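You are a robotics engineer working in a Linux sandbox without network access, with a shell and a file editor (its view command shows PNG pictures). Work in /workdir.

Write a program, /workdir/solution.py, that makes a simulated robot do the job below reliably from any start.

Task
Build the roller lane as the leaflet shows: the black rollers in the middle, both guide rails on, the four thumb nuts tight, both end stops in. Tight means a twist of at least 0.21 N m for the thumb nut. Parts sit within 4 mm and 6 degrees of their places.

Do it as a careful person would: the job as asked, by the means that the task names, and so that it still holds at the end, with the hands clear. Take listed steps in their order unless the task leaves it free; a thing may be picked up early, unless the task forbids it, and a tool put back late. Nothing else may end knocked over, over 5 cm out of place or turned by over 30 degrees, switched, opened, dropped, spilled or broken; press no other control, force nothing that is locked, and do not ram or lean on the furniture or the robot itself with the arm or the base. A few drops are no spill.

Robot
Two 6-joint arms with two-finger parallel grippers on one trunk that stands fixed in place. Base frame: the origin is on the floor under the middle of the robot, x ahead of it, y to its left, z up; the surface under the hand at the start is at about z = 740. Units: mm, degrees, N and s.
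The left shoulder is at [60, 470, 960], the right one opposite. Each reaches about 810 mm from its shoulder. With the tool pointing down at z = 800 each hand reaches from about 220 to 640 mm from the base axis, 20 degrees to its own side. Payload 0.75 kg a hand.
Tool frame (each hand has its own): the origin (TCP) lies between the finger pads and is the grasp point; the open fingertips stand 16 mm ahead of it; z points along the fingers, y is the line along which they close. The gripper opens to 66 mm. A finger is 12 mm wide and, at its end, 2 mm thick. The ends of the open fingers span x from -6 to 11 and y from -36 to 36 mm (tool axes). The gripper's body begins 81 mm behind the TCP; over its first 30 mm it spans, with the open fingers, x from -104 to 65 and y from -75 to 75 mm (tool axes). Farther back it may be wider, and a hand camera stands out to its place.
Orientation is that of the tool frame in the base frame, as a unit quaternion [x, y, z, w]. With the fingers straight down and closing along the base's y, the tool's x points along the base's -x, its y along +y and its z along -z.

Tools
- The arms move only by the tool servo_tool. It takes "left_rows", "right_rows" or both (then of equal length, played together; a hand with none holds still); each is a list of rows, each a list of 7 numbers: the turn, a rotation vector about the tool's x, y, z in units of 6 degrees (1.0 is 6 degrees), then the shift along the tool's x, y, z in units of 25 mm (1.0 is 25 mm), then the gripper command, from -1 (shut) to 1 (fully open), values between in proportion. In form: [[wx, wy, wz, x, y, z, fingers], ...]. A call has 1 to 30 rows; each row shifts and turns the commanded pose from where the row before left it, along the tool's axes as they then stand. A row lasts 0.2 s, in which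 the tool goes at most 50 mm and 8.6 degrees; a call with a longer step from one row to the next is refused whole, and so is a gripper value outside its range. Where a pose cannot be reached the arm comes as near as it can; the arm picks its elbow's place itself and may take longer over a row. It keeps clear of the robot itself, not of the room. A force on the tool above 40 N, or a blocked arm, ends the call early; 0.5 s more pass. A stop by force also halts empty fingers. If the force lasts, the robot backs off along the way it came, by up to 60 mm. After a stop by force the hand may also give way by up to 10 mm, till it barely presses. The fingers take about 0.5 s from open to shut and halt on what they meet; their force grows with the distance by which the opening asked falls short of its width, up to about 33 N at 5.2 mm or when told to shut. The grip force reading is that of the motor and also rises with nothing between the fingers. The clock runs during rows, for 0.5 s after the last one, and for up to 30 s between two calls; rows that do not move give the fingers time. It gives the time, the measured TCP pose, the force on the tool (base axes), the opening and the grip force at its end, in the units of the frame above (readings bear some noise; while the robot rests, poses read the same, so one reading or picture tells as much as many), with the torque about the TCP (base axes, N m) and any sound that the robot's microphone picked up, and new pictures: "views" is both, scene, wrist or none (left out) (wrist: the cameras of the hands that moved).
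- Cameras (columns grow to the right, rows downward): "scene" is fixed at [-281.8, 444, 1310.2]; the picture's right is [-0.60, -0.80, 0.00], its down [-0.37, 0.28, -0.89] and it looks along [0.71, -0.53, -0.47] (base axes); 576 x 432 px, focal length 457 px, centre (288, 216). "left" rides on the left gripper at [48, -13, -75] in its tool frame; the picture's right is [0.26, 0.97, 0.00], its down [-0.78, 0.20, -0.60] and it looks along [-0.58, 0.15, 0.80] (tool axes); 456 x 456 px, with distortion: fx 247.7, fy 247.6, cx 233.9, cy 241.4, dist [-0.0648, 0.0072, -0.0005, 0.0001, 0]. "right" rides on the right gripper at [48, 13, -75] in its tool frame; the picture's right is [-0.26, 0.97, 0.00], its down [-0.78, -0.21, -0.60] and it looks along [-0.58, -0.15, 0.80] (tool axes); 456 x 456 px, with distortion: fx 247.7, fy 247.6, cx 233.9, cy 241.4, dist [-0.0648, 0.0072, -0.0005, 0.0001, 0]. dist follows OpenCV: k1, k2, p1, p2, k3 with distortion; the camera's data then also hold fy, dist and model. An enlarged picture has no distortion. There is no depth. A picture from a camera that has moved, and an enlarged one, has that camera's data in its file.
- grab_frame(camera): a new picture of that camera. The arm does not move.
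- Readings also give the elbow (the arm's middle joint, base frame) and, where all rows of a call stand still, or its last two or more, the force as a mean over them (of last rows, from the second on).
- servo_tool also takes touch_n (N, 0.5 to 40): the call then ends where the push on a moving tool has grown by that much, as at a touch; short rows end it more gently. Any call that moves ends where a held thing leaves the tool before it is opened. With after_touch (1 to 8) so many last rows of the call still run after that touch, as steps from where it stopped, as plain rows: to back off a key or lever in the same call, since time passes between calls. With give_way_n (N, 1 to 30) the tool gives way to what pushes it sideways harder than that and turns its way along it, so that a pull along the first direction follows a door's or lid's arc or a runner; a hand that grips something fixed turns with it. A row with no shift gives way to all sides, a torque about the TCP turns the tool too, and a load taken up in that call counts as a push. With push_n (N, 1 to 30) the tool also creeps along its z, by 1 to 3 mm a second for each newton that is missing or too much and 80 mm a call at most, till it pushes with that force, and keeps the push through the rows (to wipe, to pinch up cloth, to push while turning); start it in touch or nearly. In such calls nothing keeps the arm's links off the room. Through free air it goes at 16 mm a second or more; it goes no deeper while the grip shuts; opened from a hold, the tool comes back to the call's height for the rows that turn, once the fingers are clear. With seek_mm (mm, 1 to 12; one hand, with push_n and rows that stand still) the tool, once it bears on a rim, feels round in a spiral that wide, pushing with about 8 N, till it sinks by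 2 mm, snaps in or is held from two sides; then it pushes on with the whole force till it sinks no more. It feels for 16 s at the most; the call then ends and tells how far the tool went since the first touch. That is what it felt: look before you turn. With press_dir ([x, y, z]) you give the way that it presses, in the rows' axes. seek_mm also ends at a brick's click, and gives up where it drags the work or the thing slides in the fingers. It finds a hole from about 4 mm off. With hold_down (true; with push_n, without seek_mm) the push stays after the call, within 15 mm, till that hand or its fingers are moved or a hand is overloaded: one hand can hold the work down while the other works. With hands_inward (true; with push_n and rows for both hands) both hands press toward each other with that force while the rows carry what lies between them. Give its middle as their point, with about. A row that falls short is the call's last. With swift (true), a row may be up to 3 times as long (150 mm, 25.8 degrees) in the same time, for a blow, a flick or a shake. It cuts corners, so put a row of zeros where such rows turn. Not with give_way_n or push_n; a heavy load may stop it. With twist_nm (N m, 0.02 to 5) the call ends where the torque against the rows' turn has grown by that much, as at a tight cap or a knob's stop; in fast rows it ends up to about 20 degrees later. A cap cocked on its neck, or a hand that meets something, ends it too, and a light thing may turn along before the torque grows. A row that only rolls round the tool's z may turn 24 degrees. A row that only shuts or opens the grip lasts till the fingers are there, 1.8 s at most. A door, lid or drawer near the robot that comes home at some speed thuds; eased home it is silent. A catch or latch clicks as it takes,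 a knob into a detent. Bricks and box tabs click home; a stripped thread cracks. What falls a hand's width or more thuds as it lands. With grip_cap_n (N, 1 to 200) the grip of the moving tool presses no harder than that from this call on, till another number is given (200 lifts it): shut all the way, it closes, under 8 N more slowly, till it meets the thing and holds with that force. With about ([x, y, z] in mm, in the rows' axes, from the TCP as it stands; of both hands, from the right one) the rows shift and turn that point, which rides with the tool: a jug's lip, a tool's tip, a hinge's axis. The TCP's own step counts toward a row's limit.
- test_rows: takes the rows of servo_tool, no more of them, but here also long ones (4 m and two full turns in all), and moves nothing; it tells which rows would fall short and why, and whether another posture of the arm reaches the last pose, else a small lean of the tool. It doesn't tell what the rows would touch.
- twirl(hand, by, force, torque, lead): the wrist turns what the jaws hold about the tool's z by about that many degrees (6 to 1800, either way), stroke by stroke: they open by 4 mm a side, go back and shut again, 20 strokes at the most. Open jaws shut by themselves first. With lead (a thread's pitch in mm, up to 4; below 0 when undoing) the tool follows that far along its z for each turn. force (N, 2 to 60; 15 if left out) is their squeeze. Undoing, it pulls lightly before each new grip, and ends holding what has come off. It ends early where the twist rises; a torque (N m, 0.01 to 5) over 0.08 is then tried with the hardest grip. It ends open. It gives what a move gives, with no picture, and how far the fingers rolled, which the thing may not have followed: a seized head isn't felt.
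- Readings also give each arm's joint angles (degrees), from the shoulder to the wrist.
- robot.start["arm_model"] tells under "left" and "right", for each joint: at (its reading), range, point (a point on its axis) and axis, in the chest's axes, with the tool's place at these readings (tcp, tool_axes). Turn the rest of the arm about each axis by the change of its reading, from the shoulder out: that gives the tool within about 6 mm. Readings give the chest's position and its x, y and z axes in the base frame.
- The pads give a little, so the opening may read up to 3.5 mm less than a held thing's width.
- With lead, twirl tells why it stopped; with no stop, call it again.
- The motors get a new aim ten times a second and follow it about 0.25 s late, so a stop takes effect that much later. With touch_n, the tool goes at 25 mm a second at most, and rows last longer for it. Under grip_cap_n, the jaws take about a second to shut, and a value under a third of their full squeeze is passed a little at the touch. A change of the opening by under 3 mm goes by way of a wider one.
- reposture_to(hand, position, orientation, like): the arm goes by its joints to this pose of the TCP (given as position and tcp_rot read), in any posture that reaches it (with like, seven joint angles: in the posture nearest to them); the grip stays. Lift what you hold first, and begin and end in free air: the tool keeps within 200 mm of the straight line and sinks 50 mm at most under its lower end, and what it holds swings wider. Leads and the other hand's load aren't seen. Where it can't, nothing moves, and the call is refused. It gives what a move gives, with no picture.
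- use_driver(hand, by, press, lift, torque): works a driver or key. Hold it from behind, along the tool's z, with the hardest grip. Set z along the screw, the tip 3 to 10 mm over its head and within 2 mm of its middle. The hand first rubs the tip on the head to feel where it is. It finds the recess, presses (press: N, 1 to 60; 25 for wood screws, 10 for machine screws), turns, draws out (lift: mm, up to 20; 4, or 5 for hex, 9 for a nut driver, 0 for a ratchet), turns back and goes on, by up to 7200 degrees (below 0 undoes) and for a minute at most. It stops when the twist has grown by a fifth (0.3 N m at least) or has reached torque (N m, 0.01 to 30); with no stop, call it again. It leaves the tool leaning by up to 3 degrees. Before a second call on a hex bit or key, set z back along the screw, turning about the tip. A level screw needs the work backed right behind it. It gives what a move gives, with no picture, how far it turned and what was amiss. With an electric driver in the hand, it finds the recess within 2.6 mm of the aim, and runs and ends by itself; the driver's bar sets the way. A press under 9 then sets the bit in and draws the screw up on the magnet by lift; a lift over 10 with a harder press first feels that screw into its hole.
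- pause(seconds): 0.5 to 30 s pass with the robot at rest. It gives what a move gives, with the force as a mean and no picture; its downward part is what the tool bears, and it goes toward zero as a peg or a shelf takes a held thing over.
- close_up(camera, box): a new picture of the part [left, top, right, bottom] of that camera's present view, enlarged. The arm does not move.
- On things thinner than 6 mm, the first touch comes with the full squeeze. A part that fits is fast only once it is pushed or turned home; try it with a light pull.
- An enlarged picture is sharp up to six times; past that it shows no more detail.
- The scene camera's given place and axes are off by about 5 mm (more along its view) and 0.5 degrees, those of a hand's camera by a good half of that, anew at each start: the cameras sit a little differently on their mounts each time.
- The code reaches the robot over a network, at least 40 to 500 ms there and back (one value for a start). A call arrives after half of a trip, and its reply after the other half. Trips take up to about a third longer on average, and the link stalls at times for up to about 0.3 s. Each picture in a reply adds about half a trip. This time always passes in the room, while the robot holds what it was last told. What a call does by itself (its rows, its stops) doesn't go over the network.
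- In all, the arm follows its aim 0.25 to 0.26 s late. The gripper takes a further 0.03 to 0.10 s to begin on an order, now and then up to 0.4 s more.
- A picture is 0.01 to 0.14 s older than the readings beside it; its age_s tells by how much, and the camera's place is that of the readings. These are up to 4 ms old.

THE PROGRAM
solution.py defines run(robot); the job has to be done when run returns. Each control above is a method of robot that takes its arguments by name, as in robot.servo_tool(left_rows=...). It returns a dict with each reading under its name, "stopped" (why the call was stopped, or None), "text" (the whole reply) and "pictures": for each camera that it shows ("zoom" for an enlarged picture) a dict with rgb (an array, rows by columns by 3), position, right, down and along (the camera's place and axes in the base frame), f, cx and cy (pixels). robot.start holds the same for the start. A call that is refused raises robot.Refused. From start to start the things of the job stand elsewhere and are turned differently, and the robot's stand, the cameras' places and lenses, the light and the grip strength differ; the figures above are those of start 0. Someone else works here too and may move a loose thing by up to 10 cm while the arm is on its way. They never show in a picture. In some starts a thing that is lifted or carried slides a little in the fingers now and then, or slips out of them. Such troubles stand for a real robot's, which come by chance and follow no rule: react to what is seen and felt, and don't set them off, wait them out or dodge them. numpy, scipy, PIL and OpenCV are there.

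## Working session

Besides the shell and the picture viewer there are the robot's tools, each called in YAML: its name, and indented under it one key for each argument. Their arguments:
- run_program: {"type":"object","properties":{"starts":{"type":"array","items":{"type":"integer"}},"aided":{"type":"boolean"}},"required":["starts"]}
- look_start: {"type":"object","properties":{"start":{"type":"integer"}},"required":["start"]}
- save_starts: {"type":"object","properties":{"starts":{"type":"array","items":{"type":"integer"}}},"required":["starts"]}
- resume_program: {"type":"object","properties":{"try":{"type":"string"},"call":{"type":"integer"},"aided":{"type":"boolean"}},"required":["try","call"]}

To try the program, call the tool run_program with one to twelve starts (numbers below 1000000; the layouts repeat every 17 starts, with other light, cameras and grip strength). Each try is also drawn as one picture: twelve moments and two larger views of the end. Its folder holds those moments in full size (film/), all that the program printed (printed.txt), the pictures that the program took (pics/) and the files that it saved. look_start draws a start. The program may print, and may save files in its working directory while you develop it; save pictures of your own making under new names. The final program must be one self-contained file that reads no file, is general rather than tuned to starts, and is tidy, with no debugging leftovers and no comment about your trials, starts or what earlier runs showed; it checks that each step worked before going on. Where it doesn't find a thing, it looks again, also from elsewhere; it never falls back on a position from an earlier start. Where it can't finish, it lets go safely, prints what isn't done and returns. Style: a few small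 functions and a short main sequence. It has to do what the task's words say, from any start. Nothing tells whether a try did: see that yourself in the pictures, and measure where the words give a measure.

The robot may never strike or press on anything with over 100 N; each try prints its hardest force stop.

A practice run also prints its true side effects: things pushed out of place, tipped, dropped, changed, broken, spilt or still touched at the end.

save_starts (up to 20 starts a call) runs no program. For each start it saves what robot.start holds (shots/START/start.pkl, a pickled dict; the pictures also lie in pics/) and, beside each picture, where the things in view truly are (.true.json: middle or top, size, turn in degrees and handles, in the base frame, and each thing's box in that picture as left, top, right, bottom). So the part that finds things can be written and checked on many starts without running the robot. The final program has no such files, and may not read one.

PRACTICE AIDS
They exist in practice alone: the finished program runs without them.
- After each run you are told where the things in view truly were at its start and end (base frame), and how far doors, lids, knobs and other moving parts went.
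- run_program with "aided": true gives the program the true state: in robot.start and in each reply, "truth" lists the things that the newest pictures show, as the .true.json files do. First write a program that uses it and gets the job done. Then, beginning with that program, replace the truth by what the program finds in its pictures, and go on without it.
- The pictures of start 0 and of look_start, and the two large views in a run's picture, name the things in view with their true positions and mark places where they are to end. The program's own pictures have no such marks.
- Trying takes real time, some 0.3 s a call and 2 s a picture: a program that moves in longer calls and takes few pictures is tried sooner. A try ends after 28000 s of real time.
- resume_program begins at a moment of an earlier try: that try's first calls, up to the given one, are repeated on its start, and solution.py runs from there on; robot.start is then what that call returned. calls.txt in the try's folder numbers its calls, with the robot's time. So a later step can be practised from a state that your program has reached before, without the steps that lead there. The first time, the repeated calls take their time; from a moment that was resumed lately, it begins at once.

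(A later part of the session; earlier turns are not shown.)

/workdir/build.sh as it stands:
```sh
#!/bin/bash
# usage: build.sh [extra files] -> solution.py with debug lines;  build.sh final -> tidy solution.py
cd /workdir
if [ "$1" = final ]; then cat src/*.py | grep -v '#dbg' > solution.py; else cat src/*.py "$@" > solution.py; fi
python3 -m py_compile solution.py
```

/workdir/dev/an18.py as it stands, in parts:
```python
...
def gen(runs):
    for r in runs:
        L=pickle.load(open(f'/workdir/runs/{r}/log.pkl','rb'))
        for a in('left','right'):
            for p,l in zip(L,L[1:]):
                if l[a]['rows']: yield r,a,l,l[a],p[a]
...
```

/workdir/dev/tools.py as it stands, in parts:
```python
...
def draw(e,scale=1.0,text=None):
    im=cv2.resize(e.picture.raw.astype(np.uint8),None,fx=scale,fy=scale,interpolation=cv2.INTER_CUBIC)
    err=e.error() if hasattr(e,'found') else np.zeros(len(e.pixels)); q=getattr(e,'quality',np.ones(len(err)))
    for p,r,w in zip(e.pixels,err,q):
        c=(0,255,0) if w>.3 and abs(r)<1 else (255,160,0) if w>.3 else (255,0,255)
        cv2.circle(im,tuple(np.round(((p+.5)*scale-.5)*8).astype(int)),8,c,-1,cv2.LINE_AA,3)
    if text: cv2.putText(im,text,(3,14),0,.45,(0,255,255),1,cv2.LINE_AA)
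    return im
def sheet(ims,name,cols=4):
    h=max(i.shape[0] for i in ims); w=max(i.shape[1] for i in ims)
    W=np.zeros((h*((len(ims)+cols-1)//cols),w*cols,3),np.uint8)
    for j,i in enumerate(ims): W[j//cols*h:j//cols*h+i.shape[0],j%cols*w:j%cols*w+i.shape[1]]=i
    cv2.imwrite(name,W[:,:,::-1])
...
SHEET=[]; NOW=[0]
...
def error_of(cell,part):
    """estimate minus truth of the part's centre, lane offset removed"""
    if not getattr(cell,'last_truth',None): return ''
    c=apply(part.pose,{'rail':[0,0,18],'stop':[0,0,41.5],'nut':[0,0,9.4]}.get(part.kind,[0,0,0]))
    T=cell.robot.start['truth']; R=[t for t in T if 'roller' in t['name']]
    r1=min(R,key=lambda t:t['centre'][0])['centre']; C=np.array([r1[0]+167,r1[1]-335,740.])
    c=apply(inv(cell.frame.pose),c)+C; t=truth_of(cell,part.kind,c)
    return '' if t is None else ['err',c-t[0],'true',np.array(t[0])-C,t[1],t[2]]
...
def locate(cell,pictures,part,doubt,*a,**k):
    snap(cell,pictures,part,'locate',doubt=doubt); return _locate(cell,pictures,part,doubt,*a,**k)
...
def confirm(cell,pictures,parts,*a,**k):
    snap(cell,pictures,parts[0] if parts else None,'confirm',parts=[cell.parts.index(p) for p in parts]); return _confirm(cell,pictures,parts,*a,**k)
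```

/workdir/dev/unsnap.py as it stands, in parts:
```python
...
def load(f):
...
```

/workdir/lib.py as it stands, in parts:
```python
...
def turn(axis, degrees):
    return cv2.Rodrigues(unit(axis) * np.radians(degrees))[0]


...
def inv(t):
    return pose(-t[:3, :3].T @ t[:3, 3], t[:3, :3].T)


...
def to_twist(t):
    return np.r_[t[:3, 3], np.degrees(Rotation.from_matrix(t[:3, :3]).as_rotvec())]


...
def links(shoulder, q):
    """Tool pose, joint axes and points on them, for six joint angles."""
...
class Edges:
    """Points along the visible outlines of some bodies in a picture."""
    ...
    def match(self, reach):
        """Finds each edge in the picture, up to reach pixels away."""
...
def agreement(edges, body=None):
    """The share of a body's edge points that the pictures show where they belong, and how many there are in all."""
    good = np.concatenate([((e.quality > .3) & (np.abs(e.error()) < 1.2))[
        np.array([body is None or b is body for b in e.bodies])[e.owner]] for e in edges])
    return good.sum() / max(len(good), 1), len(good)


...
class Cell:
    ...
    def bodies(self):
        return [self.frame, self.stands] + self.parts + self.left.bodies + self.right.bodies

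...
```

```bash
cd /workdir/dev && cat > an19.py <<'E'
import pickle,sys,numpy as np; sys.path.insert(0,'/workdir'); import lib as S
np.set_printoptions(precision=2,suppress=True,linewidth=200)
for n in (0,8,12,4):
    B=pickle.load(open(f'/workdir/runs/019_start{n}/band.pkl','rb'))
    for k in range(0,len(B),4):
        b=B[k:k+4]; d=np.array([x['c']-x['qi'] for x in b])
        if b[0]['arm']=='right' and n!=0: continue
        print(n,b[0]['arm'][0],str(b[0]['held'])[:2],b[0]['hor'],'q',b[0]['qi'][1:3].round(),'mid',d.mean(0),'half',(d[1::2].mean(0)-d[::2].mean(0))/2,'Fz',np.array([x['F'][2] for x in b]).round(),'S' if any(x['stopped'] for x in b) else '')
E
python3 an19.py; grep -h "sight\|denied\|SOUND\|STOP\|gripped" ../runs/019_start{0,8,4}/trace.txt | cut -c1-200
```

```text
0 l No 330 q [  0. 118.] mid [-0.06  0.1   0.08  0.31 -0.89 -0.23] half [0.22 1.08 0.35 0.15 0.23 0.09] Fz [-4.  2. -4.  2.] 
0 l No 450 q [21. 88.] mid [-0.01 -0.63  0.24  0.37 -0.82 -0.09] half [0.22 1.27 0.29 0.18 0.28 0.1 ] Fz [-4.  2. -4.  2.] 
0 l No 540 q [39. 56.] mid [-0.02 -1.27  1.16  0.15 -1.24 -0.18] half [0.16 1.32 0.34 0.16 0.15 0.13] Fz [-4.  2. -1.  2.] 
0 l No 620 q [40. 60.] mid [ 0.04 -1.02  0.36  0.12 -0.86 -0.03] half [0.18 1.57 0.03 0.11 0.37 0.07] Fz [-5.  3. -4.  1.] 
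0 l No 680 q [43. 63.] mid [-0.11 -0.8  -0.06  0.28 -0.74 -0.37] half [ 0.03  1.34  0.48  0.39  0.18 -0.27] Fz [-5.  2. -4.  2.] 
0 l No 560 q [34. 55.] mid [ 0.08 -1.28  1.02 -0.15 -1.09  0.08] half [ 0.21  1.11  0.52 -0.06  0.21  0.34] Fz [-5.  3. -3.  2.] 
0 r No 330 q [  1. 117.] mid [ 0.2  -0.12  0.4  -0.27 -0.83  0.55] half [0.2  1.16 0.29 0.18 0.36 0.25] Fz [-5.  3. -4.  2.] 
0 r No 450 q [22. 87.] mid [ 0.03 -0.89  0.69 -0.5  -0.88  0.51] half [0.06 1.07 0.56 0.24 0.28 0.09] Fz [-3.  1. -4.  2.] 
0 r No 540 q [41. 53.] mid [-0.08 -0.95  0.69 -0.01 -0.99  0.05] half [0.23 1.3  0.32 0.2  0.29 0.28] Fz [-4.  2. -3.  2.] 
0 r No 620 q [40. 59.] mid [ 0.02 -0.87  0.23 -0.27 -0.78  0.24] half [0.18 1.41 0.1  0.24 0.45 0.11] Fz [-4.  2. -3.  3.] 
0 r No 680 q [44. 61.] mid [-0.14 -1.13  0.36  0.04 -0.91 -0.13] half [0.25 1.3  0.42 0.08 0.24 0.21] Fz [-4.  2. -4.  2.] 
0 r No 560 q [36. 52.] mid [-0.18 -1.32  1.34  0.18 -1.31  0.04] half [0.17 1.2  0.32 0.16 0.25 0.16] Fz [-3.  2. -0.  3.] 
8 l No 330 q [  3. 113.] mid [-0.27 -0.17  0.41  0.09 -1.2  -0.34] half [0.13 0.89 0.35 0.17 0.32 0.18] Fz [-5.  2. -3.  2.] 
8 l No 450 q [25. 81.] mid [ 0.01 -0.53  0.16  0.14 -0.94 -0.06] half [0.11 1.21 0.25 0.21 0.28 0.15] Fz [-4.  2. -4.  2.] 
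8 l No 540 q [43. 47.] mid [-0.11 -1.22  0.98 -0.18 -1.41 -0.11] half [0.05 1.3  0.34 0.2  0.25 0.22] Fz [-5.  2. -4.  3.] 
8 l No 620 q [44. 52.] mid [-0.02 -1.08  0.42 -0.03 -1.01 -0.04] half [0.19 1.38 0.23 0.08 0.26 0.36] Fz [-5.  2. -3.  2.] 
8 l No 680 q [47. 55.] mid [ 0.17 -0.96  0.15 -0.36 -0.98  0.35] half [0.21 1.23 0.47 0.07 0.35 0.29] Fz [-5.  2. -4.  2.] 
8 l No 560 q [38. 48.] mid [-0.05 -0.99  0.34 -0.14 -1.   -0.12] half [ 0.07  1.65 -0.36  0.27  0.53  0.07] Fz [-4.  3. -3.  3.] 
8 l bl 450 q [25. 80.] mid [-0.22 -1.24  0.74  0.17 -0.17  0.42] half [0.12 1.15 0.3  0.26 0.18 0.16] Fz [-2.  2. -4.  1.] 
8 l bl 540 q [44. 45.] mid [-0.47 -2.6   2.77 -0.4  -1.12  0.39] half [0.08 1.31 0.26 0.27 0.23 0.11] Fz [-2.  3. -4.  3.] 
8 l bl 620 q [44. 51.] mid [-0.3  -2.18  1.83 -0.77 -0.81  0.66] half [0.1  1.46 0.06 0.27 0.32 0.21] Fz [-5.  3. -4.  3.] 
8 l bl 680 q [46. 54.] mid [-0.46 -1.95  1.52 -1.   -0.95  0.81] half [0.2  1.4  0.19 0.27 0.22 0.02] Fz [-3.  1. -4.  2.] 
8 l bl 560 q [37. 49.] mid [-0.48 -2.17  1.27 -0.71 -0.42  0.26] half [0.01 1.07 0.54 0.13 0.03 0.02] Fz [-4.  3. -4.  1.] 
12 l No 330 q [ -0. 118.] mid [-0.05 -0.04  0.12  0.24 -0.82 -0.3 ] half [0.23 0.97 0.38 0.15 0.34 0.22] Fz [-4.  3. -4.  3.] 
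12 l No 450 q [21. 87.] mid [-0.07 -0.66  0.18  0.33 -0.71 -0.12] half [0.19 1.09 0.37 0.2  0.35 0.12] Fz [-5.  2. -3.  2.] 
12 l No 540 q [38. 58.] mid [ 0.06 -0.99  0.39 -0.09 -0.81  0.  ] half [0.19 1.25 0.39 0.16 0.28 0.11] Fz [-5.  2. -5.  3.] 
12 l No 620 q [39. 62.] mid [ 0.09 -0.89  0.16  0.09 -0.83 -0.09] half [0.16 1.42 0.01 0.21 0.47 0.14] Fz [-4.  2. -3.  2.] 
12 l No 680 q [42. 64.] mid [ 0.12 -0.92  0.03 -0.14 -0.81  0.07] half [ 0.15  1.29  0.34  0.38  0.28 -0.2 ] Fz [-4.  1. -4.  3.] 
12 l No 560 q [32. 58.] mid [ 0.24 -0.96  0.32 -0.14 -0.77  0.09] half [0.2  1.22 0.37 0.1  0.26 0.29] Fz [-5.  1. -4.  3.] 
12 l st 330 q [ -1. 118.] mid [ 0.15 -0.36  0.07  0.24 -0.91 -0.08] half [0.26 1.06 0.46 0.15 0.2  0.11] Fz [-8. -1. -8. -1.] 
12 l st 450 q [21. 88.] mid [ 0.13 -1.14  0.1   0.23 -0.82 -0.06] half [0.23 1.29 0.33 0.2  0.3  0.23] Fz [-9. -1. -8. -2.] 
12 l st 540 q [38. 57.] mid [ 0.13 -1.65  0.34 -0.   -0.8   0.02] half [0.15 1.35 0.49 0.2  0.19 0.05] Fz [-7. -2. -7. -1.] 
12 l st 620 q [38. 62.] mid [ 0.19 -1.65  0.15 -0.04 -1.08  0.07] half [0.16 1.59 0.21 0.3  0.37 0.07] Fz [-9.  0. -8. -1.] 
12 l st 680 q [42. 64.] mid [ 0.16 -1.74 -0.02 -0.02 -1.02  0.25] half [0.19 1.56 0.27 0.19 0.44 0.13] Fz [-7.  2. -8. -0.] 
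12 l st 560 q [33. 57.] mid [ 0.25 -1.87  0.59 -0.27 -0.94  0.21] half [0.14 1.36 0.49 0.21 0.17 0.18] Fz [-9. -1. -8. -2.] 
4 l No 330 q [  2. 115.] mid [-0.05  0.03  0.4   0.21 -1.24 -0.23] half [0.22 1.01 0.39 0.05 0.26 0.28] Fz [-3.  2. -4.  2.] 
4 l No 450 q [22. 87.] mid [-0.19 -0.64  0.55  0.44 -1.12 -0.41] half [0.21 1.26 0.26 0.01 0.23 0.11] Fz [-4.  2. -4.  1.] 
4 l No 540 q [46. 43.] mid [ 0.01 -1.34  1.01 -0.02 -1.37 -0.06] half [0.1  1.33 0.18 0.18 0.27 0.24] Fz [-4.  1. -4.  0.] 
4 l No 620 q [44. 52.] mid [-0.05 -1.08  0.58  0.16 -1.17 -0.11] half [0.13 1.38 0.16 0.15 0.33 0.1 ] Fz [-5.  2. -2.  1.] 
4 l No 680 q [48. 53.] mid [-0.04 -0.93  0.15  0.37 -0.96 -0.43] half [ 0.08  1.43  0.22  0.36  0.25 -0.12] Fz [-4.  2. -4.  2.] 
4 l No 560 q [42. 41.] mid [-0.01 -1.36  1.12 -0.07 -1.29  0.07] half [0.08 1.45 0.01 0.15 0.39 0.13] Fz [-3.  3. -3.  0.] 
4 l bl 330 q [  1. 115.] mid [-0.09 -0.39  0.28  0.22 -1.22 -0.28] half [0.22 1.15 0.26 0.09 0.38 0.28] Fz [-8. -1. -7. -2.] 
4 l bl 450 q [21. 87.] mid [-0.09 -1.26  0.58  0.38 -1.37 -0.19] half [0.17 1.37 0.27 0.22 0.31 0.24] Fz [-7. -2. -8. -2.] 
4 l bl 540 q [46. 42.] mid [-0.   -2.38  1.73  0.05 -1.74 -0.09] half [0.12 1.54 0.18 0.18 0.21 0.12] Fz [-8. -2. -5. -3.] 
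4 l bl 620 q [44. 52.] mid [ 0.04 -2.11  1.12  0.13 -1.65 -0.04] half [0.16 1.48 0.21 0.07 0.23 0.22] Fz [-6. -2. -5. -2.] 
4 l bl 680 q [50. 53.] mid [ 0.03 -3.35  0.59  0.29 -1.67 -0.12] half [0.08 2.76 0.1  0.18 0.42 0.02] Fz [-12.  -2. -14.  -2.] 
denied steel [330.18 282.02 771.04] 0.35 17
sight steel [ 0.   -0.3   0.04  0.01  0.03  0.02] [0.35 17] 
sight black [-0.57 -0.15 -0.02  0.09  0.25 -0.02] [1.00 132] 
sight black [ 0.16  0.17 -0.46  0.    0.06  0.15] [1.00 157] 
gripped black [-0.69  0.28  0.21  0.    0.02 -0.04] 48.90
   STOP 85 servo_tool stopped in row 19 (left hand): the held thing left the tool; the commanded pose is now the measured one
sight black [ 0.31  0.02 -0.19 -0.1   0.06  0.01] [1.00 137] 
sight black [-0.54  0.11  0.11  0.02  0.11  0.04] [0.98 179] 
gripped black [ 0.02 -0.2   0.13  0.4   0.19  0.19] 48.60
   STOP 111 servo_tool stopped in row 13 (left hand): the force on the tool passed its limit at 40 N (the readings are from after the stop); the commanded pose is now the measured one
```

```bash
cd /workdir/dev && cat > an19b.py <<'E'
from an18 import *
import glob
def reach(e):
    T,ax,p=S.links(e['shoulder'],e['qi']); u=S.turn(S.Z,e['qi'][0])@S.X
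    return np.array([(p[2]-p[0])@u,(p[3]-p[0])@u,(T[:3,3]-p[0])@u])
rows=[]
for r in ['018_start0','018_start8','018_start13','018_start12','019_start4','019_start12']:
    for _,a,l,e,p in gen([r]):
        x=reach(e); load={'steel':.38,'black':.38,'rail':.1}.get(e['held'],0)
        G=9.81e-3*(x@[1.55,1.85,.4]+load*x[2])
        if not l['stopped'] and e['rows']<30 and e['F'][2]<-2.5 and G>14.5: rows.append((G,r,a[0],l['n'],e['held'],x.round(),(e['c']-e['qi'])[1],(e['qi']-p['qi'])[1],(e['c']-p['c'])[1],e['F'][2]))
rows.sort(key=lambda r:r[0]); last=0
for r in rows:
    if r[7]<0 and r[8]<-.5: print('%.1f'%r[0],*r[1:6],'lead %.1f dq %.1f dc %.1f Fz %.0f'%r[6:])
E
python3 an19b.py | awk 'NR%2==0' | tail -60
```

```text
14.6 018_start0 r 115 None [230. 499. 525.] lead -1.6 dq -3.6 dc -6.1 Fz -5
14.7 019_start12 l 42 None [211. 511. 558.] lead -2.2 dq -3.7 dc -6.0 Fz -4
14.7 019_start4 r 58 None [217. 514. 531.] lead -2.1 dq -3.3 dc -6.0 Fz -4
14.9 019_start12 l 39 None [218. 517. 549.] lead -1.9 dq -11.0 dc -13.3 Fz -5
15.1 019_start4 r 63 None [222. 515. 613.] lead -2.1 dq -3.3 dc -6.0 Fz -3
15.2 019_start12 l 27 None [231. 530. 541.] lead -2.2 dq -3.7 dc -6.0 Fz -5
15.4 019_start12 r 73 None [231. 530. 576.] lead -2.4 dq -3.6 dc -6.0 Fz -4
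15.5 018_start12 l 216 None [249. 530. 527.] lead -2.0 dq -2.8 dc -5.1 Fz -4
15.6 019_start12 r 70 None [237. 537. 568.] lead -2.2 dq -9.0 dc -11.8 Fz -6
15.6 019_start12 l 30 None [234. 529. 624.] lead -2.2 dq -1.8 dc -2.0 Fz -4
15.9 018_start12 l 137 black [232. 485. 467.] lead -2.5 dq -2.8 dc -5.8 Fz -9
15.9 019_start4 l 40 None [246. 543. 598.] lead -2.7 dq -1.9 dc -2.0 Fz -3
16.0 019_start12 l 37 None [244. 532. 681.] lead -2.1 dq -3.4 dc -6.0 Fz -4
16.1 019_start4 l 85 black [232. 482. 500.] lead -2.5 dq -2.7 dc -5.8 Fz -9
16.1 019_start4 l 39 None [252. 551. 591.] lead -2.6 dq -6.6 dc -9.7 Fz -3
16.3 019_start4 l 27 None [257. 557. 576.] lead -2.6 dq -3.4 dc -6.0 Fz -4
16.4 019_start4 l 30 None [251. 550. 652.] lead -2.4 dq -2.1 dc -2.0 Fz -5
16.5 018_start13 l 59 None [278. 556. 568.] lead -2.4 dq -3.0 dc -5.6 Fz -5
16.8 019_start12 l 118 steel [212. 512. 559.] lead -3.1 dq -3.2 dc -6.0 Fz -8
16.9 019_start4 l 37 None [262. 556. 710.] lead -2.3 dq -3.2 dc -6.0 Fz -4
16.9 019_start4 l 35 None [262. 557. 711.] lead -2.4 dq -1.1 dc -4.0 Fz -4
17.0 018_start0 l 65 None [278. 568. 639.] lead -2.6 dq -4.0 dc -6.2 Fz -3
17.1 019_start12 l 115 steel [225. 524. 551.] lead -3.5 dq -8.5 dc -11.8 Fz -10
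17.3 018_start13 l 153 None [284. 566. 684.] lead -2.5 dq -5.5 dc -8.4 Fz -4
17.3 018_start12 l 82 None [284. 569. 678.] lead -2.7 dq -6.4 dc -9.0 Fz -3
17.4 018_start8 l 81 None [288. 572. 675.] lead -2.8 dq -5.8 dc -9.0 Fz -4
17.8 018_start13 l 38 nut [295. 587. 665.] lead -2.9 dq -2.7 dc -3.3 Fz -5
17.9 019_start12 l 106 steel [234. 529. 623.] lead -3.2 dq -2.7 dc -3.2 Fz -9
18.2 018_start8 r 103 steel [252. 540. 597.] lead -2.7 dq -1.9 dc -4.9 Fz -8
18.3 018_start8 r 116 steel [254. 541. 598.] lead -2.7 dq -2.1 dc -4.2 Fz -8
18.3 018_start8 r 130 steel [254. 542. 599.] lead -2.8 dq -1.8 dc -4.5 Fz -9
18.5 019_start4 l 97 black [257. 557. 578.] lead -3.9 dq -2.1 dc -5.2 Fz -8
18.6 019_start12 l 111 steel [244. 533. 681.] lead -3.3 dq -2.3 dc -5.2 Fz -7
18.8 019_start4 l 102 black [252. 550. 652.] lead -3.7 dq -2.5 dc -5.2 Fz -6
19.6 018_start13 r 194 steel [283. 572. 644.] lead -4.0 dq -0.9 dc -3.1 Fz -15
19.7 018_start13 r 182 steel [287. 574. 648.] lead -4.8 dq -2.1 dc -2.5 Fz -10
20.1 018_start0 l 195 black [286. 573. 695.] lead -3.2 dq -0.0 dc -2.4 Fz -8
20.1 018_start0 l 139 black [287. 574. 696.] lead -4.1 dq -0.1 dc -0.6 Fz -8
20.1 018_start0 l 138 black [287. 574. 697.] lead -3.6 dq -0.1 dc -2.2 Fz -5
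20.3 018_start12 l 57 steel [289. 584. 692.] lead -2.9 dq -0.1 dc -2.3 Fz -6
```

```bash
cd /workdir && ./build.sh dev/tools.py && cp solution.py lib.py && grep -h "locate\|sight\|in hand\|PLACED" runs/018_start{0,8,12,13}/trace.txt | grep -A1 "steel" | cut -c1-150 | head -70; ls runs/018_start8/snap* | tr '\n' ' '
```

```text
sight steel [-0.    0.19 -0.01  0.   -0.01  0.14] [0.46 24] [err [-0.19 -0.   -0.01] true [-167.  335.   31.] -180.00 90]
sight steel [ 0.   -0.04  0.14  0.    0.08 -0.1 ] [0.48 31] [err [-0.14 -0.    0.14] true [-167.  335.   31.] -180.00 90]
locate steel [-0.56  0.81 -4.17 -0.03  0.27  0.37] [[0.87 85] [0.72 72] [0.60 57]]
in hand [err [ 0.02  0.47 -0.04] true [-1. 36. 85.] -91.00 90]
locate steel [-1.72  0.9   0.04  0.6   0.17  0.12] [[0.76 74] [0.96 52] [0.58 45]]
PLACED notch 2.04 -0.51 0.21 [err [-0.28 -0.36  0.79] true [ 2. 37. 54.] -90.00 90]
sight steel [ 0.16  0.42 -0.16 -0.02 -0.08 -0.3 ] [0.55 62] [err [-0.44 -0.81  0.75] true [ 2. 37. 54.] -90.00 90]
sight steel [-0.7   0.72  0.27 -0.12  0.1  -0.81] [0.74 76] [err [ 0.26 -1.42  1.22] true [ 2. 37. 54.] -90.00 90]
locate steel [-3.12 -0.84 -0.5  -0.01  5.22 -0.12] [[0.96 69] [0.59 86] [0.20 15]]
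in hand [err [ 3.29 -0.08 -0.09] true [  -2. -113.   94.] -77.00 95]
locate steel [ 2.02  0.6   0.25 -0.29  0.19  0.26] [[0.61 61] [0.83 66] [0.76 45]]
PLACED steel roller 1 2.25 -0.45 0.32 [err [-0.02 -0.1   0.75] true [  -2. -113.   54.] -90.00 90]
sight black [ 0.19 -0.02 -0.24 -0.17  0.05  0.  ] [0.99 138] [err [ 0.02  0.19 -0.24] true [-11. 335.  31.] -180.00 90]
--
sight steel [-0.   -0.14  0.   -0.   -0.   -0.01] [0.77 13] [err [ 0.14 -0.    0.  ] true [-167.  335.   31.] 180.00 90]
sight steel [-0.    0.2  -0.   -0.    0.    0.07] [0.81 16] [err [-0.06 -0.   -0.  ] true [-167.  335.   31.] 180.00 90]
locate steel [ 2.37  1.78 -0.56  0.12 -0.56 -0.17] [[0.59 32] [0.67 61] [0.33 49]]
locate steel [ 0.14  0.03 -0.58 -0.34 -0.64  1.7 ] [[0.57 30] [0.77 57] [0.50 48]]
in hand [err [ 0.33 -2.54  1.05] true [ -1. -33.  86.] -91.00 89]
locate steel [-1.44  0.01  0.54 -0.15  0.2  -0.39] [[0.56 45] [0.79 68] [0.65 43]]
PLACED notch 1.77 -0.44 0.44 [err [-0.44 -0.14  0.91] true [ -1. -37.  54.] -90.00 90]
sight steel [-1.04  0.    0.12  0.08 -0.1   0.49] [0.93 40] [err [-1.48 -0.06  1.  ] true [ -1. -37.  54.] -90.00 90]
sight steel [-0.37  0.21  0.27  0.01 -0.08  0.01] [0.93 42] [err [-1.85  0.28  1.07] true [ -1. -37.  54.] -90.00 90]
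locate steel [ 1.   -0.21 -2.31 -0.03 -1.55  0.47] [[0.47 30] [0.22 90] [0.19 21]]
locate steel [ 1.07 -0.5  -2.24 -0.   -2.15  1.17] [[0.52 31] [0.28 94] [0.14 21]]
locate steel [ 0.23 -0.38 -0.93 -0.05 -1.3   0.23] [[0.42 31] [0.24 88] [0.15 33]]
locate steel [ 0.39  0.02 -1.99  0.04 -0.62  0.24] [[0.46 28] [0.25 91] [0.29 24]]
locate steel [ 0.04 -0.28 -2.16  0.02 -1.13  0.85] [[0.45 31] [0.22 93] [0.32 22]]
locate steel [ 0.58  0.06 -2.41 -0.12 -0.9   0.74] [[0.50 28] [0.22 91] [0.26 23]]
locate steel [-0.02 -0.63 -1.4  -0.07 -1.59  0.75] [[0.39 28] [0.22 91] [0.22 27]]
sight nut [-0.85  0.1  -0.38  0.04  0.    0.17] [0.95 62] [err [-0.87  0.31  0.68] true [ 16. -27.   9.] -153.00 0]
--
sight steel [-0.    0.78  0.14  0.01  0.07  0.25] [0.54 24] [err [-0.78 -0.    0.14] true [-167.  335.   31.] -180.00 90]
sight steel [ 0.   -0.1   0.12  0.02  0.06 -0.03] [0.45 31] [err [-0.67 -0.    0.27] true [-167.  335.   31.] -180.00 90]
locate steel [-0.99 -1.47  1.42  0.18  0.69  0.04] [[0.66 59] [0.64 88] [0.48 33]]
in hand [err [-0.01 -0.66  0.62] true [   2. -106.   84.] -89.00 90]
locate steel [ 0.22 -0.28  0.26 -0.08  0.27  0.19] [[0.65 82] [0.82 62] [0.63 49]]
PLACED steel roller 1 0.89 -0.73 0.33 [err [-0.22 -0.12  0.57] true [   0. -112.   54.] -90.00 90]
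sight black [ 0.09  0.07 -0.08 -0.02  0.11  0.03] [0.98 133] [err [-0.07  0.09 -0.08] true [-11. 335.  31.] -180.00 90]
--
sight steel [-0.   -0.36  0.09  0.   -0.05 -0.15] [0.54 26] [err [ 0.36 -0.    0.09] true [-89. 335.  31.] -180.00 90]
sight steel [-0.    0.3   0.18 -0.02 -0.06  0.14] [0.50 32] [err [ 0.05 -0.    0.27] true [-89. 335.  31.] -180.00 90]
locate steel [ 0.21 -0.22  0.02 -0.26 -0.22  0.18] [[0.98 52] [0.79 128] [0.32 22]]
in hand [err [-0.54 -0.1  -0.17] true [  0. 114.  92.] 129.00 90]
locate steel [ 0.77 -0.49  0.15  0.17 -0.01  0.09] [[0.74 54] [0.82 120] [0.96 23]]
PLACED steel roller 4 1.00 -0.83 0.09 [err [-0.23  0.01  0.65] true [  1. 112.  54.] 90.00 90]
sight rail [ 0.03  0.21  0.24 -0.06 -0.1  -0.02] [0.96 121] [err [-0.4   0.14  0.41] true [-147.   39.   18.] -90.00 0]
--
sight steel [-0.   -0.3   0.   -0.   -0.   -0.13] [0.71 7] [err [ 0.3 -0.   0. ] true [-167.  335.   31.] 180.00 90]
sight steel [ 0.   -0.22  0.    0.    0.01  0.1 ] [1.00 7] [err [ 0.53 -0.    0.01] true [-167.  335.   31.] 180.00 90]
locate steel [-0.11  0.91 -1.85  0.14  0.35  0.06] [[0.75 28] [0.56 87] [0.44 34]]
in hand [err [0.09 0.67 0.58] true [ -3. -36.  82.] -91.00 89]
locate steel [ 2.62  0.12 -0.18  0.08 -0.36  0.17] [[0.91 23] [0.58 81] [0.32 25]]
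in hand [err [1.9  0.66 0.68] true [ -1. -38.  92.] -90.00 90]
locate steel [-2.23  0.03  0.1   0.05 -0.56  0.32] [[0.43 37] [0.81 58] [0.80 45]]
PLACED notch 2.44 -0.46 0.64 [err [-0.23 -0.42  0.57] true [ -2. -37.  54.] -90.00 90]
sight steel [-1.85 -0.18  0.44 -0.05  0.2  -0.45] [0.95 37] [err [-2.08 -0.36  1.02] true [ -2. -37.  54.] -90.00 90]
sight steel [0.79 0.01 0.05 0.02 0.7  0.3 ] [0.90 86] [err [-1.29 -0.33  1.07] true [ -2. -37.  54.] -90.00 90]
locate steel [ 5.74  0.64 -4.51 -0.02 -0.26 -0.56] [[0.62 134] [0.22 77] [0.31 49]]
locate steel [ 5.75  0.28 -4.32  0.09 -0.52 -0.93] [[0.59 135] [0.30 87] [0.36 45]]
locate steel [ 1.53 -0.01 -2.04 -0.36  1.88  0.16] [[0.22 135] [0.15 59] [0.17 29]]
runs/018_start8/snap_0017_confirm.pkl runs/018_start8/snap_0021_confirm.pkl runs/018_start8/snap_0024_confirm.pkl runs/018_start8/snap_0027_confirm.pkl runs/018_start8/snap_0040_locate.pkl runs/018_start8/snap_0047_locate.pkl runs/018_start8/snap_0084_locate.pkl runs/018_start8/snap_0087_confirm.pkl runs/018_start8/snap_0090_confirm.pkl runs/018_start8/snap_0102_locate.pkl runs/018_start8/snap_0109_locate.pkl runs/018_start8/snap_0115_locate.pkl runs/018_start8/snap_0122_locate.pkl runs/018_start8/snap_0129_locate.pkl runs/018_start8/snap_0136_locate.pkl runs/018_start8/snap_0143_locate.pkl 
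```

```bash
cd /workdir/dev && cat > t_loc.py <<'E'
from unsnap import *
import time
ims=[]
for f in sys.argv[1:]:
    cell,pics,part,d=load('/workdir/runs/'+f); S.SHEET.clear(); b=part.pose; t=time.time()
    ok=S.locate(cell,pics,part,d['doubt']) if 'doubt' in d else S.confirm(cell,pics,[part])
    e=[S.Edges(p,[x for x in cell.bodies() if x is not p.camera.parent],[cell.frame,part]+cell.left.fingers+cell.right.fingers) for p in pics]
    for x in e: x.match(2.5)
    print(f,bool(ok),S.to_twist(S.inv(b)@part.pose),[np.round(S.agreement([x],part),2) for x in e],S.error_of(cell,part),'%.1fs'%(time.time()-t))
    ims+=[S.draw(x) for x in e]
S.sheet(ims,'/tmp/m.png',3)
E
python3 t_loc.py 018_start8/snap_0102_locate.pkl 018_start8/snap_0047_locate.pkl
```

```text
018_start8/snap_0102_locate.pkl False [-0.  0.  0. -0. -0.  0.] [array([ 0.22, 23.  ]), array([ 0.14, 95.  ]), array([ 0.05, 19.  ])] ['err', array([-5.59,  0.62,  2.77]), 'true', array([   4., -114.,   89.]), -90.0, 97] 6.2s
018_start8/snap_0047_locate.pkl True [ 0.15  0.03 -0.58 -0.36 -0.64  1.68] [array([ 0.55, 29.  ]), array([ 0.76, 55.  ]), array([ 0.43, 51.  ])] ['err', array([ 0.35, -2.53,  1.05]), 'true', array([ -1., -33.,  86.]), -91.0, 89] 7.1s
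```

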